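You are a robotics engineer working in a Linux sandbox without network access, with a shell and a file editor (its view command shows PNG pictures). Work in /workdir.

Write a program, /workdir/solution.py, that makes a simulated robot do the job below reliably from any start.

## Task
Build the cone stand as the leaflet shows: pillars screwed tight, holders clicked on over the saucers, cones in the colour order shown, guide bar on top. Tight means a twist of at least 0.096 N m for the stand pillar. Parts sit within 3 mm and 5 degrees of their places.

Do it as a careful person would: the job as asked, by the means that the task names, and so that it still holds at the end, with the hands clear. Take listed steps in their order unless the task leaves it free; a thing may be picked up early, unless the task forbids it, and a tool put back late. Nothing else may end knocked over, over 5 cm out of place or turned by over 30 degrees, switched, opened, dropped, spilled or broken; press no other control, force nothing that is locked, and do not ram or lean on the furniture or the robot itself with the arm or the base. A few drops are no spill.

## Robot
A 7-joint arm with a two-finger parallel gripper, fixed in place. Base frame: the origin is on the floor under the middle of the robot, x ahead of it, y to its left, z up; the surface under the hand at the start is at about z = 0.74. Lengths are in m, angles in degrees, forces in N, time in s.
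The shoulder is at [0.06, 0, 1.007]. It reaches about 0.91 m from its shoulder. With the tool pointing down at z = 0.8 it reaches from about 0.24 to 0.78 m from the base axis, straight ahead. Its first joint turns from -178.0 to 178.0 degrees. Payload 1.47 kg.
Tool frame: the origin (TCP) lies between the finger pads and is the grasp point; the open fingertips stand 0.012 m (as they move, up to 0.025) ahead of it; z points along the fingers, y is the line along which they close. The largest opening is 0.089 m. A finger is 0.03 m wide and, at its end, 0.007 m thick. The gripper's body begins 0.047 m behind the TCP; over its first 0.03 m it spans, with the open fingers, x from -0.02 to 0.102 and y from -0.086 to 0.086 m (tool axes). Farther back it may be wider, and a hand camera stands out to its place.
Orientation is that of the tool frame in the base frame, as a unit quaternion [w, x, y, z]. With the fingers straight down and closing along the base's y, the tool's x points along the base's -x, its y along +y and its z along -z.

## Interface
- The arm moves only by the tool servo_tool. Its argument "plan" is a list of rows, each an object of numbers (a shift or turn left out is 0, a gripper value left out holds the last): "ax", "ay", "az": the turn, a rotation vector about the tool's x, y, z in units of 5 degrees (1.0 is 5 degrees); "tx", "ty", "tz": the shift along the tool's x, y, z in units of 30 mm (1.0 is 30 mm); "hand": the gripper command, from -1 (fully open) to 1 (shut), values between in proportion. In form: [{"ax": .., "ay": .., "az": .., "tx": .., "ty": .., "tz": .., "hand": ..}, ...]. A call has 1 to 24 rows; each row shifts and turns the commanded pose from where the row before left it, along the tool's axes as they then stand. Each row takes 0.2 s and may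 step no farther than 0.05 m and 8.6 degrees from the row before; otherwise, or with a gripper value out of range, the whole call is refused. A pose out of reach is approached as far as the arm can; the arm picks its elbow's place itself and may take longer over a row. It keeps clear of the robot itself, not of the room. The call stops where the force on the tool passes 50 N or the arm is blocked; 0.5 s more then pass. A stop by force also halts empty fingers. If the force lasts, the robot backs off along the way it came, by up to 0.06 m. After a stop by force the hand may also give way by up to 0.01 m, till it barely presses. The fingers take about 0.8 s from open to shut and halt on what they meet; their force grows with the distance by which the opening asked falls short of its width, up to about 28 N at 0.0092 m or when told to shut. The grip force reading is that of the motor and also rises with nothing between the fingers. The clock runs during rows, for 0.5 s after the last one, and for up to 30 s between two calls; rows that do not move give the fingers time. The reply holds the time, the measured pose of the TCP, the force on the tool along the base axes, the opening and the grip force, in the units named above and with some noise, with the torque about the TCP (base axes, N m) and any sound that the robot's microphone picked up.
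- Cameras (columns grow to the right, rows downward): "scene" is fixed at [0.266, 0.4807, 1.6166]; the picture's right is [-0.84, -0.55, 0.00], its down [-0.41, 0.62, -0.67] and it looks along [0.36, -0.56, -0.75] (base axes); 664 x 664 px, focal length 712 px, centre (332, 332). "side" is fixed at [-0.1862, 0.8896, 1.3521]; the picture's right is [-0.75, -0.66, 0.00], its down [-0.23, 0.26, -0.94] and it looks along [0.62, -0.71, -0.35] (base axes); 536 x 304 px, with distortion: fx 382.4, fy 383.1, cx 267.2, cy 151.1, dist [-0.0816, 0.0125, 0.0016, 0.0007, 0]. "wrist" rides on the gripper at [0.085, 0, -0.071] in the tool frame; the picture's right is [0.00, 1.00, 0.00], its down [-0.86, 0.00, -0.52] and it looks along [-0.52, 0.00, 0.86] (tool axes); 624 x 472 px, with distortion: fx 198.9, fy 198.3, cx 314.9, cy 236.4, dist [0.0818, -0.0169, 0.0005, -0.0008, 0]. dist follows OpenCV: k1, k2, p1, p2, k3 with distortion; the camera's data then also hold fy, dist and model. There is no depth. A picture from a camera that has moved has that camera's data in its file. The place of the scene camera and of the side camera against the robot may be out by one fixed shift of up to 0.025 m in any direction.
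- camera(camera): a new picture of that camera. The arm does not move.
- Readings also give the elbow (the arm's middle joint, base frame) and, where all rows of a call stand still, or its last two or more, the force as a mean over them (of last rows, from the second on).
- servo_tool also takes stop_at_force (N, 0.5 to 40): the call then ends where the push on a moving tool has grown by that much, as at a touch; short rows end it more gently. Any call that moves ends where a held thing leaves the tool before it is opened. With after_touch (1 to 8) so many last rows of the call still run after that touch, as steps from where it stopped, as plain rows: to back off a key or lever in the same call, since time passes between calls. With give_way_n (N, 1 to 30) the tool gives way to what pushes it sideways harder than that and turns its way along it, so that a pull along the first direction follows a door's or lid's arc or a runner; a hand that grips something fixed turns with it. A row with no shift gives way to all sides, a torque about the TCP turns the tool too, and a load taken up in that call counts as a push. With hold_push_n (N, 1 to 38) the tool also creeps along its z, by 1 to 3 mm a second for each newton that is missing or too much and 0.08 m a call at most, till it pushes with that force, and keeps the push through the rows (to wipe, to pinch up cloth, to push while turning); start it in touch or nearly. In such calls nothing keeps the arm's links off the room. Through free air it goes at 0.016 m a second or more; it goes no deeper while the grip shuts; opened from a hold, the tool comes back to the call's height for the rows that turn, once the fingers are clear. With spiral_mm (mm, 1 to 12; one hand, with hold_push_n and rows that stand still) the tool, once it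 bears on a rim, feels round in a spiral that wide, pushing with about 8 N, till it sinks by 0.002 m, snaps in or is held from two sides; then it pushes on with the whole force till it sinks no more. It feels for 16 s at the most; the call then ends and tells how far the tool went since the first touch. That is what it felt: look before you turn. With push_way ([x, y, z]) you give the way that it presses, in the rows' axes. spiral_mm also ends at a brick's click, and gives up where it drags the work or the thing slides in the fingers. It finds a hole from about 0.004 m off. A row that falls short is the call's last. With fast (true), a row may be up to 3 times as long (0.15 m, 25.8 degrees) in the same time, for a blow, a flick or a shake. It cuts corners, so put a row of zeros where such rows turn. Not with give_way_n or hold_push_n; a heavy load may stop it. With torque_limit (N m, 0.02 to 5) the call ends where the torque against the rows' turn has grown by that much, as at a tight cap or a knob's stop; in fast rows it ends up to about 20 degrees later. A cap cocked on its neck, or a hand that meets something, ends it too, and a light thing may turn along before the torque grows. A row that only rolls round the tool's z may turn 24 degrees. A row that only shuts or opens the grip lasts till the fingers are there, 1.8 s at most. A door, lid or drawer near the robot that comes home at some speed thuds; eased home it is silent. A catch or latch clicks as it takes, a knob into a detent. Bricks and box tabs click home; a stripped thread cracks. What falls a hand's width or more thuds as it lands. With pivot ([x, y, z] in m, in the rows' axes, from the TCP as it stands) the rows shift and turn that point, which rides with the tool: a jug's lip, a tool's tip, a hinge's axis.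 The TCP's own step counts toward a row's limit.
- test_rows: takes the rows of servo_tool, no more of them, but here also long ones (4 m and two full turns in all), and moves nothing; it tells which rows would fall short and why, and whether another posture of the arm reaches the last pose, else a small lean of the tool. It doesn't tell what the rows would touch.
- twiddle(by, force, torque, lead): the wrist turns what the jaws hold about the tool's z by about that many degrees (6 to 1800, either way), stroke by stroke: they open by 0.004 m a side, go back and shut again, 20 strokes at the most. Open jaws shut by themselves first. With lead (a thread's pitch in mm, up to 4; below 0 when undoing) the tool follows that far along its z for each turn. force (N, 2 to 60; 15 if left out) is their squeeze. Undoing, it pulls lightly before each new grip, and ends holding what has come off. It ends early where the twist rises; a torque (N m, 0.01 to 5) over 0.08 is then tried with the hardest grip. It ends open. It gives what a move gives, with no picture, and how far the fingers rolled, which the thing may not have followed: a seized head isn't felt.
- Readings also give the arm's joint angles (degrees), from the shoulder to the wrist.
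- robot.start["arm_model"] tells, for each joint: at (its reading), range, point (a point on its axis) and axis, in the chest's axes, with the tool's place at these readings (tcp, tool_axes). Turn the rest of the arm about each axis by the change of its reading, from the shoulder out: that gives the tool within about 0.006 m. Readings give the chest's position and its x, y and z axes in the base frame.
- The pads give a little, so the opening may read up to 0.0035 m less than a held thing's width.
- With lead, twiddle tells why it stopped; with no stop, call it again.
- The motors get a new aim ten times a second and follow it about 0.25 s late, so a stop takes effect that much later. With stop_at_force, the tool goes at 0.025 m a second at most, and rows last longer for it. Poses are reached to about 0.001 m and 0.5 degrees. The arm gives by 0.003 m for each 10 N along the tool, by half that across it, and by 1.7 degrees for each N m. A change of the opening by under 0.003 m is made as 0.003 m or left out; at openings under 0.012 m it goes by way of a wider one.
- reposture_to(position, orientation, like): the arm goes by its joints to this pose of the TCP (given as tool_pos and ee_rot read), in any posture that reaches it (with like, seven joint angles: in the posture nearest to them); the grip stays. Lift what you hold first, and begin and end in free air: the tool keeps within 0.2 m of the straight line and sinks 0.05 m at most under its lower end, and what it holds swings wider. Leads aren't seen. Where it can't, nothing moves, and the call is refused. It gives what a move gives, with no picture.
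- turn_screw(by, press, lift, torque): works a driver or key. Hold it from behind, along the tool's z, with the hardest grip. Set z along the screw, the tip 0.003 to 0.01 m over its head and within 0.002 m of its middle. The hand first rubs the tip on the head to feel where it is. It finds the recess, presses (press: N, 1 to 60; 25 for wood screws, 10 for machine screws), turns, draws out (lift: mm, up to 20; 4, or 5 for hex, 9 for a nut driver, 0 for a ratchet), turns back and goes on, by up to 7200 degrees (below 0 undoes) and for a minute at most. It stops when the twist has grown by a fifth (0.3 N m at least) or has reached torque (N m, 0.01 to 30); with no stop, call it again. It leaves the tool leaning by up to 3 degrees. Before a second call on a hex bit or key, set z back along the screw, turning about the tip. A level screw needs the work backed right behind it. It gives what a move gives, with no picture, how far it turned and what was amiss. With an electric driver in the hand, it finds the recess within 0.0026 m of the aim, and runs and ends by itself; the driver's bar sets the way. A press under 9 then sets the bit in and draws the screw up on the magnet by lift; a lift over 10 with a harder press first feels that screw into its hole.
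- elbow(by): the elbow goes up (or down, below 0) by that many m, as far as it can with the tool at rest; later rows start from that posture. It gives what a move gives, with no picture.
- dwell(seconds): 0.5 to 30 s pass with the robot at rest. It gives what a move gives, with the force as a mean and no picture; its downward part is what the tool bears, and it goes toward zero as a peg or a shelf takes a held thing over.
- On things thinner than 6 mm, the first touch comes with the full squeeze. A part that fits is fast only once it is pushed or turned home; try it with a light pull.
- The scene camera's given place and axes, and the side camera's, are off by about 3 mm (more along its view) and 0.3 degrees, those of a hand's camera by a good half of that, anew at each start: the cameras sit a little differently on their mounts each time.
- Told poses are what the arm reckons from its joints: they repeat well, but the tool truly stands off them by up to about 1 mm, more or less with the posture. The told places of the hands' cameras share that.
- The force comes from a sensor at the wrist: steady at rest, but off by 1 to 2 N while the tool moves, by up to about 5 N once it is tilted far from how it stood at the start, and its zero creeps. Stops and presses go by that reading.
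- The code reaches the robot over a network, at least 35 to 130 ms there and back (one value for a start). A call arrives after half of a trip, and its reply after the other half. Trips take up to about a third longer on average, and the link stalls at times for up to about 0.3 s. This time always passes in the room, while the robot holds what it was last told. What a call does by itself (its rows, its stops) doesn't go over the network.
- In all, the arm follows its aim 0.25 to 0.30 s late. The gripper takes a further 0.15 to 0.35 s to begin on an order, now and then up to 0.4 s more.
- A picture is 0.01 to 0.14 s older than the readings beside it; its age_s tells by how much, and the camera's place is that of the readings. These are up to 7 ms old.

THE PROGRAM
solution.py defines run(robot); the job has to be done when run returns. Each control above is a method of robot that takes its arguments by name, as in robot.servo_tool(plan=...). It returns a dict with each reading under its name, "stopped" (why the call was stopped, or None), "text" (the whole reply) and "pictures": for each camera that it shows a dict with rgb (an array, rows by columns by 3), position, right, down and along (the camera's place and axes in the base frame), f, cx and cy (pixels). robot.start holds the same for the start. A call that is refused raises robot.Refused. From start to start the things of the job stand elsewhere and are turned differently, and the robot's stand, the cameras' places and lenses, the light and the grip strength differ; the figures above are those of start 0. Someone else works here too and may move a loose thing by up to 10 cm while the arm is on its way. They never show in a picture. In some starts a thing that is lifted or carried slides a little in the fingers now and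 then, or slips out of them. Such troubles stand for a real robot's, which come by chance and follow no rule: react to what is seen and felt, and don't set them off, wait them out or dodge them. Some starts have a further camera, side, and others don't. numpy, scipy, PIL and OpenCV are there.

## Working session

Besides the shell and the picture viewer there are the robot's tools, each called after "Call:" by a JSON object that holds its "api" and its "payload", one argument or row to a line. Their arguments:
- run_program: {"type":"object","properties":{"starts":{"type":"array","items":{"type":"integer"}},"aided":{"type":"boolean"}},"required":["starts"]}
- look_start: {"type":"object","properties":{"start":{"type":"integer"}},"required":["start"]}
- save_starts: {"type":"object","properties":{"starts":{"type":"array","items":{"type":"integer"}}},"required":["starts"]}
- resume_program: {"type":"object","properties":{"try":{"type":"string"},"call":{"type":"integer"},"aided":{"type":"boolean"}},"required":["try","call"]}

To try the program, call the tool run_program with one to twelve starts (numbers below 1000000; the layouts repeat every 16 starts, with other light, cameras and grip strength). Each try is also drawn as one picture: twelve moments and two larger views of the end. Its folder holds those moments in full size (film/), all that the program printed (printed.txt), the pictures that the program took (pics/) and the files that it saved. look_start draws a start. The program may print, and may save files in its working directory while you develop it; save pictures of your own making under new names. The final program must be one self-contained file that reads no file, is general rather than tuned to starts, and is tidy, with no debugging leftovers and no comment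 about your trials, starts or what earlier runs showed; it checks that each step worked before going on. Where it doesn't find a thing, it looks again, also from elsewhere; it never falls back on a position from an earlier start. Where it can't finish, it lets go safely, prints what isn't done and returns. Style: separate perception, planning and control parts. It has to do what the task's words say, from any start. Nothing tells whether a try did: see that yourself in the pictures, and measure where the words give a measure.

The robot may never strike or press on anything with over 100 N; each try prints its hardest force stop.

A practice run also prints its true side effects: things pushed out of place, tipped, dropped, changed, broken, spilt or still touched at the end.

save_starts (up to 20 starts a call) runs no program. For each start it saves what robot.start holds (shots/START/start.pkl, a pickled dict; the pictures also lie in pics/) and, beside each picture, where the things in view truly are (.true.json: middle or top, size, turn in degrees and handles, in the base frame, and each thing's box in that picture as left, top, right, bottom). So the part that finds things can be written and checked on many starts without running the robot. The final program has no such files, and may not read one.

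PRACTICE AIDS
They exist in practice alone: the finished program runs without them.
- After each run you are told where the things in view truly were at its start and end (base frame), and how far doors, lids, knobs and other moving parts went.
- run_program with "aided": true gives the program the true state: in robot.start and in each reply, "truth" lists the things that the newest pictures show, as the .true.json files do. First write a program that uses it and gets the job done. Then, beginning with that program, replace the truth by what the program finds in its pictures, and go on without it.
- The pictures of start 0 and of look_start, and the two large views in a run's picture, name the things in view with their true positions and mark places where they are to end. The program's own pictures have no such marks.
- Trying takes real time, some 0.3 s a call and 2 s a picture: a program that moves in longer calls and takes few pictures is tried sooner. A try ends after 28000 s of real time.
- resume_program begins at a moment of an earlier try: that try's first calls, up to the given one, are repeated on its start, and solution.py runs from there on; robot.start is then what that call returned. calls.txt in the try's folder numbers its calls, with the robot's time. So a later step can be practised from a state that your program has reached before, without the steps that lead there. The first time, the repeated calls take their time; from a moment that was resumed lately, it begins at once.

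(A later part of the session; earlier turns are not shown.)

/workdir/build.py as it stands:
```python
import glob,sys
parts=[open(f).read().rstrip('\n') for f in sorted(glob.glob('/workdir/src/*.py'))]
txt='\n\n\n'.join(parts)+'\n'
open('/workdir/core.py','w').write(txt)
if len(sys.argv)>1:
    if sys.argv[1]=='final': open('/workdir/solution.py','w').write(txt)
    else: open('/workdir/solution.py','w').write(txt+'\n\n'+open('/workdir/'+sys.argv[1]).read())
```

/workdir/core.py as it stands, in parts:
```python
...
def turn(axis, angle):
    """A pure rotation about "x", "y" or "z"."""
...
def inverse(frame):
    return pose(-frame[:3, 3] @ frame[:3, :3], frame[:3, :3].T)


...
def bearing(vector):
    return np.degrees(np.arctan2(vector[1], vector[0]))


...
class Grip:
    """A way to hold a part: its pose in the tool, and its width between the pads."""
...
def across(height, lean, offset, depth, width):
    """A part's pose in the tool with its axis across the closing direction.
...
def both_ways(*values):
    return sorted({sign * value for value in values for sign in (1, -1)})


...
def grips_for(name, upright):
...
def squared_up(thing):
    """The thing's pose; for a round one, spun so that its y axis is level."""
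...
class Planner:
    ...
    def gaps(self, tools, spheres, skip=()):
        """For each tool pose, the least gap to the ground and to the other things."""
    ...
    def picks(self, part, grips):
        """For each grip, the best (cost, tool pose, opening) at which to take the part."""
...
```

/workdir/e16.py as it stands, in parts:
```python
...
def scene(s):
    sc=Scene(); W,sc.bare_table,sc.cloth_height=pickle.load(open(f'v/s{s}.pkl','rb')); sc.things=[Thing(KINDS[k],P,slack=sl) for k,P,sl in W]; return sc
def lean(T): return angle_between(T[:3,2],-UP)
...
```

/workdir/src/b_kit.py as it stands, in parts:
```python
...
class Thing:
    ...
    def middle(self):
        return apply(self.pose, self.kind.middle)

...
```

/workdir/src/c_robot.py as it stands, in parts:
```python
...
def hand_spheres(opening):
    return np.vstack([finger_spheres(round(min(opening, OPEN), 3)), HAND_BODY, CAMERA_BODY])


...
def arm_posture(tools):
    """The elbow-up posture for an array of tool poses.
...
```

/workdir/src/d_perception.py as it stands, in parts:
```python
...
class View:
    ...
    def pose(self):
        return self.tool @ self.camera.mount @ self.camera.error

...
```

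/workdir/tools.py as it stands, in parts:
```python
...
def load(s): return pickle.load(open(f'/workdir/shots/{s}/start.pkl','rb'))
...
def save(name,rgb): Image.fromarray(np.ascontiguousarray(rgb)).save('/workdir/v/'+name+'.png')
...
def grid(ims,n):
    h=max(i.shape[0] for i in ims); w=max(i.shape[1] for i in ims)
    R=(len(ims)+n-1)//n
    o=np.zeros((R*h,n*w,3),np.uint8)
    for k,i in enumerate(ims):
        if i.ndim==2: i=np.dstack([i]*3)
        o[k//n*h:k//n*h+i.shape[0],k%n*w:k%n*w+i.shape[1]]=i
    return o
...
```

```bash
cd /workdir; cat src/e_planning.py; cat lib0.py; cat e16.py
```

```text
# ======================================================================================
# Planning
# ======================================================================================

LEAST_GAP = 0.0012
TRAVEL_GAP = 0.018
SEAT_HEIGHTS = {"pillar": BASE_TOP, "saucer": BASE_TOP, "holder": 0.020, "cone": 0.020,
                "bar": BASE_TOP + PILLAR_SHOULDER}
ENTRY_HEIGHTS = {"pillar": STUD_TOP, "saucer": SPINDLE_TOP, "holder": SPINDLE_TOP, "cone": 0.070,
                 "bar": BASE_TOP + PILLAR_LENGTH}


def family(kind):
    return kind.name.split()[-1]


@dataclass(eq=False)
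class Grip:
    """A way to hold a part: its pose in the tool, and its width between the pads."""
    in_tool: np.ndarray
    width: float
    cost: float
    mounts: bool = False  # fit for putting the part on the base
    stands: bool = False  # fit for standing the part on its foot


def across(height, lean, offset, depth, width):
    """A part's pose in the tool with its axis across the closing direction.

    The axis leans that much from the fingers; its point at that height lies at that
    offset from the middle of the pads and at that depth behind the fingertips.
    """
    return shift(offset, 0, fingertip_reach(width) - depth) @ turn("y", 180 + lean) @ shift(z=-height)


def both_ways(*values):
    return sorted({sign * value for value in values for sign in (1, -1)})


def side_grips(height, width, depths):
    """Grips for a round part that lies on its side."""
    return [Grip(across(height, lean, offset, depth, width), width,
                 40 * (max(depths) - depth) + 25 * abs(offset) + abs(abs(lean) - 50) / 150 + 0.1 * (lean > 0),
                 stands=abs(lean) <= 62)
            for lean in both_ways(42, 52, 62, 80, 96, 115, 135) for offset in both_ways(0, 0.007)
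            for depth in depths]


@functools.lru_cache(maxsize=None)
def grips_for(name, upright):
    leans = both_ways(0, 7, 13, 20)
    if name == "saucer":
        return [Grip(across(0.012, lean, offset, depth, 0.058), 0.058,
                     150 * (0.009 - depth) + 30 * abs(offset) + abs(lean) / 40, True, True)
                for lean in leans for offset in both_ways(0, 0.007) for depth in (0.006, 0.0075, 0.009)]
    if name == "holder" and upright:
        return [Grip(across(0.05, lean, offset, 0.024, 0.029), 0.029,
                     30 * abs(offset) + abs(lean) / 30, abs(lean) <= 20, True)
                for lean in leans + both_ways(35) for offset in both_ways(0, 0.005)]
    if name == "holder":
        lengthwise = [Grip(shift(offset, 0, fingertip_reach(0.05) - depth) @ turn("x", 90) @ shift(z=-0.025),
                           0.05, 0.5 + 60 * (0.008 - depth) + 25 * abs(offset))
                      for offset in both_ways(0, 0.007) for depth in (-0.004, 0.002, 0.008)]
        return side_grips(0.027, 0.031, (0.004, 0.007, 0.011)) + lengthwise
    if name == "cone" and upright:
        return [Grip(across(0.066, lean, 0, 0.006, 0.045), 0.045, abs(lean) / 30, abs(lean) <= 30, True)
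                for lean in leans + both_ways(30, 40, 50)]
    if name == "cone":
        return side_grips(0.06, 0.047, (0.005, 0.01, 0.016))
    if name == "pillar" and upright:
        return [Grip(across(0.145, lean, 0, 0.025, 0.017), 0.017, abs(lean) / 15, True)
                for lean in leans + both_ways(30)]
    if name == "pillar":
        return [Grip(across(0.1, lean, offset, depth, 0.018), 0.018, 100 * (0.006 - depth) + abs(lean) / 60, True)
                for lean in both_ways(60, 75, 90) for offset in both_ways(0, 0.007) for depth in (0.003, 0.006)]
    return [Grip(across(0.008, lean, 0, depth, 0.02), 0.02, 80 * (0.011 - depth) + abs(lean) / 20, True)
            for lean in leans for depth in (0.006, 0.008, 0.011)]


def spins_of(thing):
    """The turns about its own axis that leave a part as it is, for the fingers."""
    if thing.kind.name == "bar":
        return 0, 180
    return range(0, 360, 60 if thing.kind.name == "pillar" and thing.tilt < 45 else 15)


def squared_up(thing):
    """The thing's pose; for a round one, spun so that its y axis is level."""
    if not thing.kind.round:
        return thing.pose
    axis = thing.pose[:3, 2]
    lean = axis if thing.tilt > 1 else thing.middle - SHOULDER
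    return pose(thing.pose[:3, 3]) @ turn("z", bearing(lean)) @ turn("y", thing.tilt if thing.tilt > 1 else 0)


def carried_spheres(kind, in_tool):
    """A row of spheres that covers a held part, in the tool frame."""
    sizes = np.ptp(kind.corners, axis=0)
    longest = np.argmax(sizes)
    steps = np.linspace(-0.45, 0.45, 2 + int(sizes[longest] / 0.02))[:, None] * sizes * np.eye(3)[longest]
    radius = np.sort(sizes)[1] / 2 + 0.002
    return np.c_[apply(in_tool, kind.middle + steps * (kind.name != "saucer")), np.full(len(steps), radius)]


@dataclass
class Move:
    """Take a part in a grip and bring it to its seat, or to a better resting pose."""
    part: Thing
    grip: Grip
    pick: np.ndarray
    opening: float
    purpose: str  # "mount", "stand" or "lay"
    goal: np.ndarray  # the part's pose at the end
    cost: float


class Planner:
    def __init__(self, scene):
        self.scene = scene

    # ----- clearances -----

    def gaps(self, tools, spheres, skip=()):
        """For each tool pose, the least gap to the ground and to the other things."""
        arm, _, reachable = arm_posture(tools)
        centres = np.einsum("nij,sj->nsi", tools[:, :3, :3], spheres[:, :3]) + tools[:, None, :3, 3]
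        centres = np.concatenate([centres, arm[..., :3]], axis=1)
        radii = np.r_[spheres[:, 3], arm[0, :, 3]]
        ground = np.where(reachable, (centres[..., 2] - radii).min(axis=1) - TABLE, -1.0)
        things = np.full(len(tools), 0.05)
        for thing in self.scene.things:
            live = np.flatnonzero(np.minimum(ground, things) > 0)
            if thing in skip or thing is self.scene.held or not len(live):
                continue
            local = apply(inverse(thing.pose), centres[live])
            low, high = thing.kind.corners.min(axis=0), thing.kind.corners.max(axis=0)
            near = np.maximum(low - local, local - high).max(axis=-1) - radii < 0.03
            gap = np.full(near.shape, np.inf)
            gap[near] = np.min([solid.gap(local[near]) for solid in thing.kind.solids], axis=0)
            least = ground if thing.kind.colour == "wood" else things
            least[live] = np.minimum(least[live], (gap - radii).min(axis=1))
        return ground, things

    def cloth_depth(self, tools, spheres):
        centres = np.einsum("nij,sj->nsi", tools[:, :3, :3], spheres[:, :3]) + tools[:, None, :3, 3]
        cells = (centres[..., 1::-1] - (GRID_Y[0], GRID_X[0])) / CELL
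        heights = sample(np.float32(self.scene.cloth_height), cells)
        return np.where(heights > 0, TABLE + heights - centres[..., 2] + spheres[:, 3], 0).max(axis=1).clip(0)

    def costs(self, tools, width, opening, part):
        """How awkward each tool pose is, with the fingers anywhere from width to opening."""
        tools = np.array(tools)
        lean = np.degrees(np.arccos(np.clip(-tools[:, 2, 2], -1, 1)))
        costs = np.full(len(tools), np.inf)
        usable = np.flatnonzero((lean < 65) & arm_posture(shift(z=0.04) @ tools)[2])
        if len(usable):
            tools = tools[usable]
            spheres = np.vstack([hand_spheres(opening), finger_spheres(round(width, 3))])
            ground, things = self.gaps(tools, spheres, [part])
            cost = (0.4 * np.exp(-ground.clip(0) / 0.002) + 3 * np.exp(-things.clip(0) / 0.004)
                    + 25 * self.cloth_depth(tools, spheres) + (lean[usable] / 70) ** 2
                    + 0.4 * (arm_posture(tools)[1] / LAST_JOINT_RANGE) ** 2)
            costs[usable] = np.where(np.minimum(ground, things) > LEAST_GAP, cost, np.inf)
        return costs

    # ----- picking and placing -----

    def picks(self, part, grips):
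        """For each grip, the best (cost, tool pose, opening) at which to take the part."""
        frames = np.array([squared_up(part) @ turn("z", spin) for spin in spins_of(part)])
        best = {}
        for width in {grip.width for grip in grips}:
            group = [grip for grip in grips if grip.width == width]
            tools = np.array([frames @ inverse(grip.in_tool) for grip in group])
            sideways = np.abs(tools[..., 2, 1])
            for play, extra in ((0.02, 0.0), (0.011, 0.4)):
                costs = self.costs(tools.reshape(-1, 4, 4), width, width + play, part).reshape(sideways.shape)
                for grip, row, poses in zip(group, costs + extra + 1.5 * sideways, tools):
                    if row.min() < best.get(grip, (np.inf,))[0]:
                        best[grip] = (row.min(), poses[row.argmin()], width + play)
        return best

    def best_goal(self, part, grip, in_tool, goals, extras=0.0):
        """The least awkward of some end poses for a part in a grip, as (cost, pose)."""
        costs = self.costs(np.array(goals) @ inverse(in_tool), grip.width, grip.width + 0.012, part) + extras
        return costs.min(), goals[costs.argmin()]

    def seat_goals(self, part, seat):
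        spins = (0, 180) if part.kind.name == "bar" else range(0, 360, 15)
        return [self.scene.one("base").pose @ seat @ turn("z", spin) for spin in spins], 0.0

    def free_spots(self, part, count=3):
        """Places on the bare table with room all round, not far from the part."""
        room = ndimage.distance_transform_edt(ndimage.binary_closing(self.scene.bare_table, iterations=2)) * CELL
        spots = []
        for radius, azimuth in itertools.product(np.arange(0.3, 0.62, 0.04), range(-70, 71, 7)):
            spot = around_shoulder(radius, azimuth, TABLE)[:3, 3]
            cell = np.round((spot[:2] - (GRID_X[0], GRID_Y[0])) / CELL).astype(int)
            if 0 <= cell[0] < len(GRID_X) and 0 <= cell[1] < len(GRID_Y):
                column = spot + np.outer((0.004, 0.015, 0.05), UP)
                clear = min([room[tuple(cell)]] + [thing.gap(column).min() for thing in self.scene.things
                                                   if thing is not part])
                if clear > part.kind.radius + 0.012:
                    away = np.linalg.norm(spot - part.middle)
                    spots.append((8 * max(0.11 - clear, 0) + 0.8 * away + 2 * abs(radius - 0.42), spot))
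        chosen = []
        for cost, spot in sorted(spots, key=lambda entry: entry[0]):
            if len(chosen) < count and all(np.linalg.norm(spot - other) > 0.1 for _, other in chosen):
                chosen.append((cost, spot))
        return chosen

    def standing_goals(self, part):
        entries = [(pose(spot) @ turn("z", spin), cost)
                   for cost, spot in self.free_spots(part) for spin in range(0, 360, 30)]
        return [goal for goal, _ in entries], np.array([cost for _, cost in entries])

    def lying_goals(self, part):
        """Poses on the side from which the part can be stood up next."""
        grips = [grip for grip in grips_for(family(part.kind), False) if grip.stands]
        entries = []
        for (cost, spot), heading in itertools.product(self.free_spots(part, 2), range(0, 360, 45)):
            ghost = Thing(part.kind, pose(spot) @ turn("z", heading) @ turn("y", 90) @ pose(-part.kind.middle))
            frame = laid_flat(ghost, TABLE)
            tools = [frame @ turn("z", spin) @ inverse(grip.in_tool) for grip in grips[::5] for spin in (0, 180)]
            cost += self.costs(tools, grips[0].width, grips[0].width + 0.02, part).min()
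            entries += [(frame @ turn("z", spin), cost) for spin in range(0, 360, 45)]
        return [goal for goal, _ in entries], np.array([cost for _, cost in entries])

    def plan(self, part, seat):
        """The next move that brings a part towards its seat, or None."""
        upright = part.tilt < 45
        picks = self.picks(part, grips_for(family(part.kind), upright))
        ranked = sorted(picks, key=lambda grip: picks[grip][0] + grip.cost)
        options = [("mount", 0.0, lambda grip: grip.mounts, lambda: self.seat_goals(part, seat)),
                   ("stand", 1.5, lambda grip: grip.stands, lambda: self.standing_goals(part))]
        if not upright and part.kind.round:
            options.append(("lay", 2.5, lambda grip: True, lambda: self.lying_goals(part)))
        best = None
        for purpose, toll, suits, list_goals in options:
            goals = None
            for grip in filter(suits, ranked):
                cost = toll + grip.cost + picks[grip][0]
                if best and cost >= best.cost:
                    break
                goals = goals or list_goals()
                if not goals[0]:
                    break
                place_cost, goal = self.best_goal(part, grip, grip.in_tool, *goals)
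                if cost + place_cost < (best.cost if best else np.inf):
                    best = Move(part, grip, *picks[grip][1:], purpose, goal, cost + place_cost)
        return best

    def press_pose(self, holder):
        """A tool pose with the shut fingertips bearing on the middle of a holder's top."""
        top = pose(apply(holder.pose, (0, 0, 0.05)))
        ways = [(lean, offset) for lean in both_ways(0, 6, 12, 18, 24)
                for offset in ((-0.007, 0, 0.007) if lean == 0 else (0.015 * np.sign(lean),))]
        entries = [(top @ turn("z", spin) @ inverse(across(0, lean, offset, 0, 0)), abs(lean) / 30 + 30 * abs(offset))
                   for lean, offset in ways for spin in range(0, 360, 15)]
        costs = self.costs([tool for tool, _ in entries], 0, 0, holder) + [cost for _, cost in entries]
        return entries[costs.argmin()][0] if np.isfinite(costs.min()) else None

    # ----- travel -----

    def route(self, start, goal, opening):
        """Legs of tool poses from start to goal: up, across on the lowest clear way, and down."""
        spheres = hand_spheres(opening)
        if self.scene.held:
            spheres = np.vstack([spheres, carried_spheres(self.scene.held.kind, self.scene.in_tool)])
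        options = []
        for height, inward in itertools.product(np.arange(0.8, 1.2, 0.025), (1.0, 0.62, 0.52, 0.42, 0.32)):
            if height >= min(start[2, 3], goal[2, 3]) - 0.025:
                ends = [lifted(end, height) for end in (start, goal)]
                vias = [drawn_in(end, max(height, end[2, 3]), inward) for end in ends]
                stops = [start, ends[0], *vias, ends[1], goal]
                options.append((sum(map(distance, stops, stops[1:])) + 0.5 * height, stops))
        for margin in (TRAVEL_GAP, TRAVEL_GAP / 3):
            for _, stops in sorted(options, key=lambda option: option[0]):
                legs = [sweep(a, b) for a, b in zip(stops, stops[1:])]
                poses = np.array([stops[1]] + legs[1] + legs[2] + legs[3])
                last = arm_posture(poses)[1]
                if (np.abs(np.diff(last)) < 90).all():
                    poses = poses[np.abs(last) <= LAST_JOINT_RANGE]
                    clear = np.minimum(*self.gaps(poses, spheres)) - self.cloth_depth(poses, spheres)
                    if (clear > margin).all():
                        return [leg for leg in legs if leg]
        return None


def lifted(tool, height):
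    """The pose raised straight up towards a height, as far as the arm reaches."""
    poses = np.array([shift(z=rise) @ tool for rise in np.linspace(0, max(height - tool[2, 3], 0), 9)])
    return poses[max(np.cumprod(arm_posture(poses[1:])[2]).sum(), 0)]


def drawn_in(tool, height, radius):
    """The pose at that height, drawn in to at most that far from the shoulder's axis."""
    outward = (tool[:3, 3] - SHOULDER) * (1, 1, 0)
    excess = max(np.linalg.norm(outward) - radius, 0)
    return pose(UP * (height - tool[2, 3]) - excess * unit(outward)) @ tool


def polar(tool):
    """Radius and azimuth about the shoulder, height, and twist and swing against that azimuth."""
    outward = tool[:2, 3] - SHOULDER[:2]
    local = turn("z", -bearing(outward))[:3, :3] @ tool[:3, :3]
    swing = unit(np.cross(-UP, local[:, 2])) * np.radians(angle_between(-UP, local[:, 2]))
    twist = bearing(cv2.Rodrigues(-swing)[0] @ local[:, 0])
    return np.array([np.linalg.norm(outward), bearing(outward), tool[2, 3], twist, *swing])


def sweep(start, goal):
    """Poses from start (left out) to goal, on a way that keeps the arm's posture."""
    first, last = polar(start), polar(goal)
    change = np.abs(last - first)
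    way = np.linalg.norm([change[0], np.radians(change[1]) * max(first[0], last[0]), change[2]])
    angle = abs(last[1] - first[1] + last[3] - first[3]) + np.degrees(np.linalg.norm(change[4:]))
    angle += change[1] * max(np.linalg.norm(first[4:]), np.linalg.norm(last[4:]))
    count = int(np.ceil(max(way / 0.028, angle / 7.0) - 1e-3))
    return [around_shoulder(*step[:3]) @ pose(rotation=cv2.Rodrigues(step[4:])[0]) @ pointing(step[3])
            for step in np.linspace(first, last, count + 1)[1:]]
import numpy as np, time, pickle
from scipy.spatial.transform import Rotation as Rot
def qmat(q): return Rot.from_quat([q[1],q[2],q[3],q[0]]).as_matrix()
def mquat(R):
    q=Rot.from_matrix(R).as_quat(); return [float(q[3]),float(q[0]),float(q[1]),float(q[2])]
def rz(d): return Rot.from_euler('z',d,degrees=True).as_matrix()
def ry(d): return Rot.from_euler('y',d,degrees=True).as_matrix()
def rx(d): return Rot.from_euler('x',d,degrees=True).as_matrix()
def down(yaw,tilt=0): return rz(yaw)@rx(180)@ry(tilt)   # tool x heading yaw; tilt>0: z leans toward tool x
class A:
    def __init__(s,robot):
        s.r=robot; s.n=0; s.take(robot.start); s.hand=-1
    def take(s,o):
        s.o=o; s.p=np.array(o['tool_pos']); s.R=qmat(o['ee_rot']); return o
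    def say(s,tag=''):
        o=s.o; print(tag,'t',o['clock'],'p',o['tool_pos'],'F',o['force'],'T',o['wrist_torque'],'w',o['width'],o['grasp_force'],'q',o['joint angles'],o['stopped'])
    def rows(s,p,R,step=0.04,ang=7.5,n=None):
        rv=Rot.from_matrix(s.R.T@R).as_rotvec(); d=p-s.p
        n=n or int(max(1,np.ceil(np.linalg.norm(d)/step),np.ceil(np.degrees(np.linalg.norm(rv))/ang)))
        out=[]
        for i in range(n):
            Ri=s.R@Rot.from_rotvec(rv*i/n).as_matrix()
            t=Ri.T@d/n/0.03; a=np.degrees(rv)/n/5
            out.append(dict(tx=t[0],ty=t[1],tz=t[2],ax=a[0],ay=a[1],az=a[2]))
        return [{k:float(v) for k,v in r.items()} for r in out]
    def go(s,p,R=None,step=0.04,ang=7.5,**k):
        p=np.array(p,float); R=s.R if R is None else R
        rows=s.rows(p,R,step,ang)
        while rows:
            s.take(s.r.servo_tool(plan=rows[:24],**k)); rows=rows[24:]
            if s.o['stopped']: break
        e=s.p-p; print('  go err mm',(e*1000).round(1),'deg',np.degrees(Rot.from_matrix(s.R@R.T).as_rotvec()).round(2),s.o['stopped'])
        return s.o
    def grip(s,h,n=1):
        return s.take(s.r.servo_tool(plan=[dict(hand=h)]+[{}]*(n-1)))
    def rep(s,p,R,like=None):
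        k=dict(like=list(like)) if like is not None else {}
        return s.take(s.r.reposture_to(position=[float(x) for x in p],orientation=mquat(R),**k))
    def pic(s,cam='wrist',name=None):
        o=s.r.camera(camera=cam); 
        pickle.dump(dict(o,tool_pos=s.o['tool_pos'],ee_rot=s.o['ee_rot']),open(name or 'p%02d.pkl'%s.n,'wb')); s.n+=1
        return o
def tr(o,name): return [t for t in o['truth'] if t['name']==name]
def short(o): return ' | '.join(l for l in o['text'].split('\n') if not l.startswith(('chest','elbow','joints allow','ee_rot')))
def tt(o,name): print('   truth',name,[(t['centre'],t['yaw'],t['tilt']) for t in tr(o,name)])
def H(w): return 1-2*w/0.089
Z=lambda z: np.array([0,0,z])
def st(o): 
    print(o['clock'],o['tool_pos'],o['force'],o['wrist_torque'],o['width'],[l[:90] for l in o['text'].split('\n') if not l.startswith(('clock','tool_pos','ee_rot','force','mean','wrist','width','grasp','joint','elbow','chest'))])
from dv import *
def scene(s):
    sc=Scene(); W,sc.bare_table,sc.cloth_height=pickle.load(open(f'v/s{s}.pkl','rb')); sc.things=[Thing(KINDS[k],P,slack=sl) for k,P,sl in W]; return sc
def lean(T): return angle_between(T[:3,2],-UP)
if __name__=='__main__':
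  for s in map(int,sys.argv[1:]):
    sc=scene(s); pl=Planner(sc); t0=time.time(); out=[]; tool=around_shoulder(.4,0,1.02)@pointing(0,20)
    jobs=[('pillar',a) for a in STUDS]+[('saucer',a) for a in SPINDLES]+[('holder',a) for a in SPINDLES]+[(c+' cone',a) for c,a in zip(CONE_COLOURS,SPINDLES)]+[('bar',(0,.005))]
    for nm,at in jobs:
        seat=shift(*at,SEAT_HEIGHTS[family(KINDS[nm])]); txt=nm[:3]
        for k in range(4):
            ms=[m for m in (pl.plan(p,seat) for p in sc.loose(nm)) if m]
            if not ms: txt+=' NONE!!'; break
            m=min(ms,key=lambda m:m.cost); place=m.goal@inverse(m.grip.in_tool)
            if pl.route(tool,shift(z=.05)@m.pick,m.opening) is None: txt+=' NOROUTE1'
            sc.held,sc.in_tool=m.part,m.grip.in_tool
            up=ENTRY_HEIGHTS[family(KINDS[nm])]-seat[2,3]+.012 if m.purpose=='mount' else .03
            if pl.route(m.pick,shift(z=up)@place,m.grip.width) is None: txt+=' NOROUTE2'
            sc.held=None; tool=place
            txt+=' %s%.1f(%.0f,%.0f%s)'%(m.purpose[0],m.cost,lean(m.pick),lean(place),'L' if m.grip.width==.05 else ''); m.part.pose=m.goal
            if m.purpose=='mount':
                m.part.seat=seat
                if nm=='holder': P=pl.press_pose(m.part); txt+=' NOPRESS' if P is None else ' p%.0f'%lean(P)
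                if nm=='pillar':
                    g=[g for g in grips_for('pillar',True) if g.cost==0]
                    if not pl.picks(m.part,g): txt+=' NOTOP'
                break
        out.append(txt)
    print(s,'%.0fs'%(time.time()-t0),'|'.join(out))
```

View /workdir/start0/pics/000_scene.png

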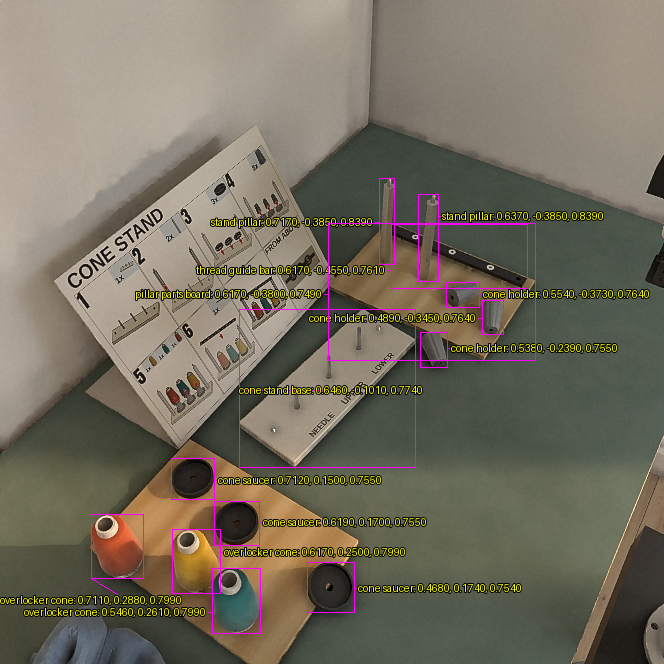

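```bash
cd /workdir; cat dv.py tools.py e3.py e8.py; ls runs | tail -30; cat solution.py | head -60
```

```text
import subprocess; subprocess.run(['python','/workdir/build.py'])
from tools import *
import core as S, time
from core import *
def toolpose(o): return pose(o['tool_pos'],qmat(o['ee_rot']))
def dviews(s,ns):
    o=load(s); cam=Camera(o['pictures']['wrist'],toolpose(o))
    return [oview(cam,ds(s,n)) for n in ns]
def oview(cam,o,w=None): return View(cam,o['pictures']['wrist'],o['tool_pos'],o.get('width',w or .089))
def dtruth(s):
    T={}
    for n in range(9):
        for t in ds(s,n)['truth']: T[(t['name'],round(t['centre'][0]/.02),round(t['centre'][1]/.02))]=t
    return list(T.values())
CC=dict(table=(0,120,0),wood=(200,140,60),white=(255,255,255),grey=(150,150,190),black=(0,0,0),cloth=(0,80,255),teal=(0,220,220),red=(255,0,0),yellow=(255,255,0))
def classes(v):
    im=sum(v.likely[k][...,None]*np.array(c) for k,c in CC.items())+(1-sum(v.likely.values()))[...,None]*np.array([255,0,255])
    return np.uint8(np.clip(im*(0.5+0.5*v.free[...,None]),0,255))
def draw(v,things,k=1,others=None):
    im=cv2.resize(v.rgb,None,fx=k,fy=k,interpolation=cv2.INTER_CUBIC)
    for t in things:
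        for col,pts,ways,out,rim in outline(t,v,others if others is not None else things):
            for p,r in zip(v.project(apply(t.pose,pts))[0],rim):
                cv2.circle(im,(int((p[0]+.5)*k),int((p[1]+.5)*k)),0 if k<3 else 1,(255,0,255) if r else (0,255,255),-1)
    return im
def crop(v,t,things,size=300,margin=1.25):
    uv,ok=v.camera.project(apply(inverse(v.pose),apply(t.pose,t.kind.corners)))
    c=(uv.min(0)+uv.max(0))/2; h=min(400,max(np.ptp(uv,axis=0).max()*margin,20)); k=size/h
    M=np.array([[k,0,size/2-k*c[0]],[0,k,size/2-k*c[1]]]); im=cv2.warpAffine(v.rgb,M,(size,size),flags=cv2.INTER_CUBIC)
    for col,pts,ways,out,rim in outline(t,v,things):
        for p,r in zip(v.project(apply(t.pose,pts))[0]@M[:,:2].T+M[:,2],rim): cv2.circle(im,(int(round(p[0])),int(round(p[1]))),1,(255,0,255) if r else (0,255,255),-1)
    return im
def truethings(T,colours=None):
    out=[]
    for t in T:
        n=t['name']; c=np.array(t['centre'])
        k={'cone stand base':'base','cone saucer':'saucer','stand pillar':'pillar','thread guide bar':'bar','cone holder':'holder','overlocker cone':'red cone','cone stand leaflet':'leaflet','pillar parts board':'pillar board','cone parts board':'cone board'}.get(n)
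        if k is None or t['tilt']>3: continue
        K=KINDS[k]; yaw=t['yaw']+(90 if 'board' in k else 0)+(90 if k=='pillar' else 0)
        P=pose(c)@turn('z',yaw)@pose(-K.middle)
        if 'board' in k: P[2,3]=TABLE
        out.append(Thing(K,P))
    return out
def truecal(s):
    vs=dviews(s,range(9)); th=truethings(dtruth(s))
    use=[t for t in th if t.kind.name in('base','pillar board','bar')]
    fit({t:stiffness(t.pose,[.0003]*3,(.05,.05,.3)) for t in use},vs,th,calibrate=True)
    return vs,th
import numpy as np, cv2, pickle, json, glob, sys
from PIL import Image
def load(s): return pickle.load(open(f'/workdir/shots/{s}/start.pkl','rb'))
def truth(s,cam='scene'): return json.load(open(f'/workdir/shots/{s}/pics/000_{cam}.true.json'))['things']
def save(name,rgb): Image.fromarray(np.ascontiguousarray(rgb)).save('/workdir/v/'+name+'.png')
def zoom(rgb,x0,y0,x1,y1,k): return cv2.resize(rgb[y0:y1,x0:x1],None,fx=k,fy=k,interpolation=cv2.INTER_CUBIC)
def grid(ims,n):
    h=max(i.shape[0] for i in ims); w=max(i.shape[1] for i in ims)
    R=(len(ims)+n-1)//n
    o=np.zeros((R*h,n*w,3),np.uint8)
    for k,i in enumerate(ims):
        if i.ndim==2: i=np.dstack([i]*3)
        o[k//n*h:k//n*h+i.shape[0],k%n*w:k%n*w+i.shape[1]]=i
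    return o
from scipy.spatial.transform import Rotation as Rot
def qmat(q): return Rot.from_quat([q[1],q[2],q[3],q[0]]).as_matrix()
class Cam:
    def __init__(s,p):
        s.rgb=p['rgb']; s.o=np.array(p['position'],float); s.R=np.array([p['right'],p['down'],p['along']],float)
        s.K=np.array([[p['f'],0,p['cx']],[0,p.get('fy',p['f']),p['cy']],[0,0,1]]); s.d=np.array(p.get('dist',[0]*5),float)
    def proj(s,P):
        q=(np.reshape(P,(-1,3))-s.o)@s.R.T
        return cv2.projectPoints(q,np.zeros(3),np.zeros(3),s.K,s.d)[0].reshape(-1,2)
    def ray(s,uv):
        n=cv2.undistortPoints(np.reshape(uv,(-1,1,2)).astype(float),s.K,s.d).reshape(-1,2)
        return np.c_[n,np.ones(len(n))]@s.R
    def hit(s,uv,z):
        r=s.ray(uv); return s.o+r*((z-s.o[2])/r[:,2])[:,None]
    def plane(s,o,ex,ey,x0,x1,y0,y1,res,ticks=0.01):
        X,Y=np.meshgrid(np.arange(x0,x1,res),np.arange(y0,y1,res))
        P=np.array(o)+X[...,None]*np.array(ex)+Y[...,None]*np.array(ey)
        uv=s.proj(P).reshape(*X.shape,2).astype(np.float32)
        im=cv2.remap(s.rgb,uv[...,0],uv[...,1],cv2.INTER_CUBIC)
        if ticks:
            for x in np.arange(np.ceil(x0/ticks),x1/ticks):
                for y in np.arange(np.ceil(y0/ticks),y1/ticks):
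                    big=(x%5==0 and y%5==0)
                    cv2.circle(im,(int(round((x*ticks-x0)/res)),int(round((y*ticks-y0)/res))),3 if x==0 and y==0 else 2 if big else 1,(255,0,0) if big else (0,255,255),-1)
        return im
def pk(run,n,cam=None):
    o=pickle.load(open(glob.glob(f'/workdir/runs/{run:03d}_*/p{n:02d}.pkl')[0],'rb'))
    c=Cam(list(o['pictures'].values())[0]); c.tp=np.array(o['tool_pos']); c.tR=qmat(o['ee_rot']); c.truth=o.get('truth'); return c
def ds(s,n,run=None):
    f=sorted(glob.glob(f'/workdir/runs/{"01[6-7]" if run is None else "%03d"%run}_start{s}/p{n:02d}.pkl'))[0]
    return pickle.load(open(f,'rb'))
from dv import *
NM={'leaflet':'leaflet','pillar board':'pillar parts','cone board':'cone parts','base':'stand base','pillar':'stand pillar','bar':'bar','saucer':'saucer','holder':'holder'}
def err(t,T):
    c=[x for x in T if NM.get(t.kind.name,'overlocker') in x['name']]
    if not c: return np.zeros(3)*np.nan,None
    b=min(c,key=lambda x:np.linalg.norm(x['centre']-t.middle)); return (t.middle-b['centre'])*1000,b
if __name__=='__main__':
  for s in map(int,sys.argv[1:]):
    vs=dviews(s,range(6)); T=dtruth(s); sl=Slices(vs); known=[]; t0=time.time()
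    for k in KINDS.values():
        t1=time.time(); f=find(k,k.count,sl,known); known+=f
        print(s,k.name,len(f),'%.1fs'%(time.time()-t1),' | '.join('%s sc%.2f m%.2f tilt%.0f/%s'%(err(t,T)[0].round(1),t.score,t.match,t.tilt,(err(t,T)[1] or {}).get('tilt')) for t in f))
    save('a',grid([draw(v,known) for v in vs],3))
from dv import *
import e3
for s in map(int,sys.argv[1:]):
    vs=dviews(s,range(9)); T=dtruth(s); t0=time.time(); sc=Scene(); sc.take_stock(vs[:6]); sc.calibrate(vs); sc.take_stock(vs)
    e,b=e3.err(sc.one('base'),T)
    print('S',s,'%.0fs'%(time.time()-t0),sc.missing(),'base',e.round(1),'yaw %.1f'%wrap(bearing(sc.one('base').pose[:,0])-b['yaw']),''.join(c[0] for c in read_colour_order(sc.one('leaflet'),vs) or '?'),'minmatch',' '.join('%s%.2f'%(k[:3],min(t.match for t in sc.things if k in t.kind.name)) for k in('leaf','board','bar','saucer','holder',' cone','pillar')))
    for t in sc.things[1:]:
        e,b=e3.err(t,T)
        if np.abs(e[:2]).max()>2.2 or (abs(e[2])>2.2 and 'board' not in t.kind.name) or abs(t.tilt-b['tilt'])>4.5 or t.match<.2: print('   ',t.kind.name,e.round(1),'m%.2f tilt %.0f/%d'%(t.match,t.tilt,b['tilt']))
    pickle.dump(([(t.kind.name,t.pose,t.slack) for t in sc.things],sc.bare_table,sc.cloth_height),open(f'v/s{s}.pkl','wb'))
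002_start17
004_start0
005_start0
006_start0
007_start3
008_start3
009_start3
010_start3
011_start3
012_start3
013_start3
014_start3
015_start3
016_start0
016_start1
016_start10
016_start11
016_start2
016_start3
016_start4
016_start5
016_start6
016_start7
016_start8
016_start9
017_start12
017_start13
017_start14
017_start15
import sys; sys.path.insert(0,'/workdir')
from lib0 import *
def run(robot):
    a=A(robot)
    def snap():
        o=robot.camera(camera='wrist')
        pickle.dump(dict(o,tool_pos=a.o['tool_pos'],ee_rot=a.o['ee_rot'],width=a.o['width']),open('p%02d.pkl'%a.n,'wb')); a.n+=1
    def pol(r,az,z): return np.array([0.06,0,z])+rz(az)@[r,0,0]
    a.rep(pol(0.40,-35,1.02),down(-35,25),like=[-35,-10,0,110,0,50,0]); snap()
    for r,az,l in ((0.40,0,25),(0.40,35,25),(0.66,35,18),(0.66,0,18),(0.66,-35,18)):
        a.go(pol(r,az,1.02 if r<0.5 else 1.0),down(az,l)); snap()
    b=np.array(tr(robot.start,'cone stand base')[0]['centre']); b[2]=1.0
    for h,l in ((-90,10),(0,10),(90,10)):
        a.go(b-rz(h)@[0.02,0,0],down(h,l)); snap()
    a.go([0.45,0,1.0],down(0,0)); a.grip(1); snap()
```

```bash
cd /workdir; (time python e16.py 4 5 9 13 14 6 8) 2>&1 | tail -20
```

```text
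4 22s pil m0.0(0,0)|pil m0.5(7,7)|sau m1.8(7,7)|sau m1.3(0,0)|sau m1.9(4,7)|hol l3.6(0,0) s3.2(44,52) m0.8(7,7) p0|hol s3.4(34,62) m0.2(0,0) p0|hol l3.7(0,0) s3.2(44,52) m0.8(7,7) p0|red m1.0(20,20)|tea s3.2(44,52) NOROUTE1 m0.2(0,0)|yel m0.7(13,13)|bar m0.2(1,0)
5 23s pil NOROUTE1 m0.0(0,0)|pil m1.5(20,20)|sau m1.8(7,7)|sau m1.2(0,0)|sau m1.8(7,7)|hol s3.5(34,62) m0.6(7,7) p0|hol l3.7(0,0) s3.2(44,52) m0.2(0,0) p0|hol l3.7(0,0) s3.3(44,52) m0.8(13,13) p0|red m0.6(7,7)|tea m0.2(0,0)|yel m0.7(13,13)|bar m0.5(7,7)
9 22s pil m0.0(0,0)|pil m0.9(13,13)|sau m1.6(0,0)|sau m1.2(0,0)|sau m1.9(8,7)|hol NOROUTE2 s3.4(54,42) NOROUTE1 m0.8(13,13) p0|hol l3.6(0,0) s3.2(44,52) m0.2(0,0) p0|hol l4.7(15,0) s3.2(44,52) m0.8(7,7) p0|red m0.7(7,7)|tea s3.2(44,52) m0.2(0,0)|yel m0.7(13,13)|bar m0.2(0,0)
13 21s pil m0.0(0,0)|pil m1.5(20,20)|sau m1.8(7,7)|sau m1.1(0,0)|sau m1.9(6,7)|hol s3.5(54,42) m0.8(13,13) p0|hol l3.7(0,0) s3.3(44,52) m0.2(0,0) p0|hol l3.8(0,0) s3.3(44,52) m0.7(7,7) p0|red l4.6(24,19) s3.0(44,52) m0.7(13,13)|tea m0.2(0,0)|yel m0.6(7,7)|bar NOROUTE1 m0.1(0,0)
14 22s pil m0.0(0,0)|pil m0.9(13,13)|sau m1.8(7,7)|sau m1.2(0,0)|sau m1.6(0,0)|hol l3.8(0,0) s3.3(44,52) m0.6(7,7) p0|hol l3.9(0,0) s3.3(44,52) m0.2(0,0) p0|hol l4.4(6,6L) s3.3(44,52) m0.8(13,13) p0|red NONE!!|tea m0.2(0,0)|yel m0.7(7,7)|bar m0.2(0,0)
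6 30s pil m0.0(0,0)|pil m0.5(7,7)|sau m1.8(7,7)|sau m1.1(0,0)|sau m1.9(0,0)|hol l3.7(0,0) l3.4(0,0) l3.4(0,0) l3.4(0,0)|hol l3.4(0,0) l3.4(0,0) l3.4(0,0) l3.4(0,0)|hol l3.4(0,0) l3.4(0,0) l3.4(0,0) l3.4(0,0)|red m1.6(30,30)|tea s3.1(44,52) m0.0(0,0)|yel m0.8(13,13)|bar m0.1(0,0)
8 24s pil m0.0(0,0)|pil m0.9(13,13)|sau m1.8(7,7)|sau m1.2(0,0)|sau m1.8(7,7)|hol l3.6(0,0) l3.4(0,0) l3.4(0,0) l3.4(0,0)|hol l3.4(0,0) l3.4(0,0) l3.4(0,0) l3.4(0,0)|hol l3.4(0,0) l3.4(0,0) l3.4(0,0) l3.4(0,0)|red m0.7(13,13)|tea s3.2(44,52) m0.1(0,0)|yel m0.6(13,13)|bar m0.2(0,0)

real	2m43.847s
user	2m50.268s
sys	0m0.627s
```

```bash
cd /workdir; python - <<'E'
from tools import *
ims=[cv2.resize(load(s)['pictures']['scene']['rgb'],(500,500),interpolation=cv2.INTER_AREA) for s in (4,5,6,8,13,14)]
save('a',grid(ims,3))
E
```

```text
(no output)
```

View /workdir/v/a.png

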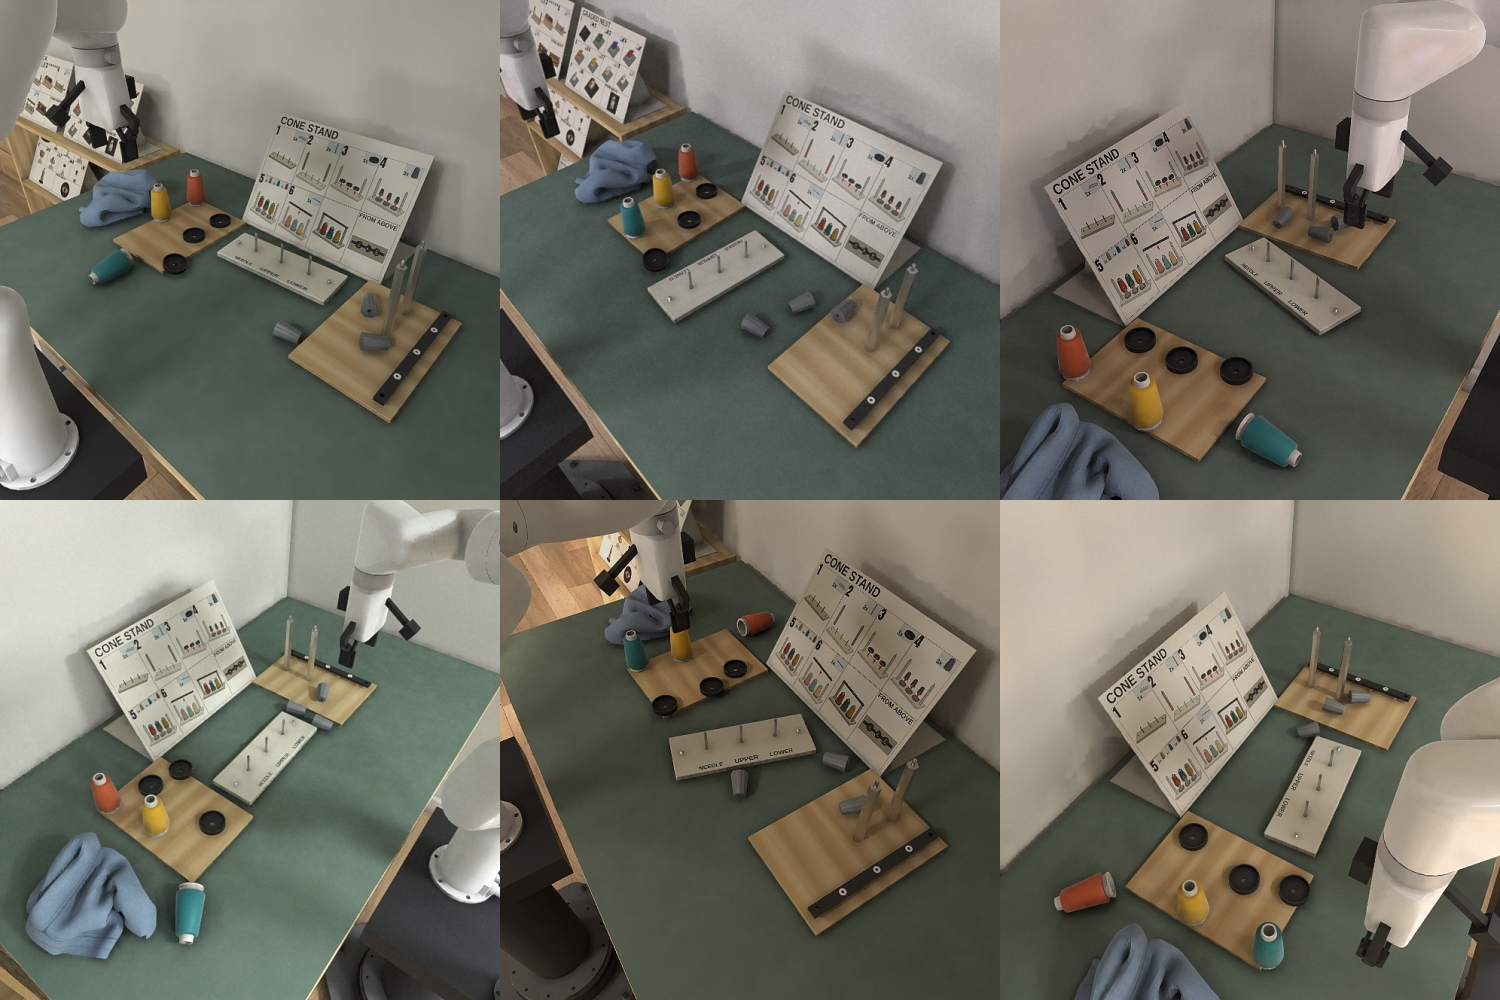

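```bash
cd /workdir; cat > e17.py <<'E'
from e16 import *
sc=scene(14); pl=Planner(sc); c=sc.one('red cone'); print(c.middle,c.pose[:3,2],c.tilt, np.linalg.norm((c.middle-SHOULDER)[:2]), bearing(c.middle-SHOULDER))
for t in sc.things: print(t.kind.name,t.middle.round(3))
G=grips_for('cone',False); P=pl.picks(c,G); print(len(P))
# brute force
fr=np.array([squared_up(c)@turn('z',s) for s in range(0,360,10)])
for ln in both_ways(30,42,52,62,80,96,115,135,150):
  g=Grip(across(.06,ln,0,.005,.047),.047,0); tools=fr@inverse(g.in_tool)
  r=arm_posture(tools); lean=np.degrees(np.arccos(-tools[:,2,2])); 
  gr,th=pl.gaps(tools,hand_spheres(.058),[c]); k=gr.argmax()
  print(ln,r[2].sum(),'ground %.4f things %.4f lean %.0f'%(gr[k],th[k],lean[k]))
E
python e17.py
```

```text
[0.80671393 0.4031497  0.76395169] [ 0.63691241  0.76472511 -0.09766313] 95.60461887832604 0.8485937606386121 28.364541701094574
leaflet [ 0.863 -0.039  0.872]
pillar board [ 0.616 -0.33   0.745]
cone board [0.617 0.25  0.745]
base [ 0.556 -0.032  0.774]
bar [ 0.617 -0.405  0.762]
saucer [0.578 0.227 0.755]
saucer [0.488 0.199 0.755]
saucer [0.712 0.2   0.755]
holder [ 0.65  -0.181  0.755]
holder [ 0.627 -0.278  0.764]
holder [ 0.588 -0.344  0.764]
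red cone [0.807 0.403 0.764]
teal cone [0.474 0.324 0.799]
yellow cone [0.622 0.326 0.799]
pillar [ 0.637 -0.335  0.839]
pillar [ 0.717 -0.335  0.839]
0
-150 14 ground 0.0089 things -0.0194 lean 54
-135 12 ground 0.0050 things -0.0062 lean 40
-115 0 ground -1.0000 things 0.0500 lean 149
-96 0 ground -1.0000 things 0.0500 lean 168
-80 0 ground -1.0000 things 0.0500 lean 176
-62 0 ground -1.0000 things 0.0500 lean 158
-52 0 ground -1.0000 things 0.0500 lean 148
-42 0 ground -1.0000 things 0.0500 lean 138
-30 0 ground -1.0000 things 0.0500 lean 126
30 0 ground -1.0000 things 0.0500 lean 66
42 0 ground -1.0000 things 0.0500 lean 54
52 0 ground -1.0000 things 0.0500 lean 44
62 0 ground -1.0000 things 0.0500 lean 34
80 0 ground -1.0000 things 0.0500 lean 16
96 0 ground -1.0000 things 0.0500 lean 0
115 0 ground -1.0000 things 0.0500 lean 19
135 7 ground 0.0050 things -0.0062 lean 40
150 14 ground -0.0132 things 0.0500 lean 59
```

```bash
cd /workdir; cat >> e17.py <<'E'
g=Grip(across(.06,-135,0,.005,.047),.047,0); tools=fr@inverse(g.in_tool)
gr,th=pl.gaps(tools,hand_spheres(.058),[c]); 
for k in np.flatnonzero(gr>0):
  print(k*10,gr[k].round(4),arm_posture(tools[k:k+1])[1].round(),[(t.kind.name,round(pl.gaps(tools[k:k+1],hand_spheres(.058),[x for x in sc.things if x is not t])[1][0],4)) for t in sc.things if t is not c and pl.gaps(tools[k:k+1],hand_spheres(.058),[x for x in sc.things if x is not t])[1][0]<.01])
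E
python e17.py | tail -8
```

```text
52 0 ground -1.0000 things 0.0500 lean 44
62 0 ground -1.0000 things 0.0500 lean 34
80 0 ground -1.0000 things 0.0500 lean 16
96 0 ground -1.0000 things 0.0500 lean 0
115 0 ground -1.0000 things 0.0500 lean 19
135 7 ground 0.0050 things -0.0062 lean 40
150 14 ground -0.0132 things 0.0500 lean 59
170 0.005 [-33.] [('yellow cone', np.float64(-0.0062))]
```

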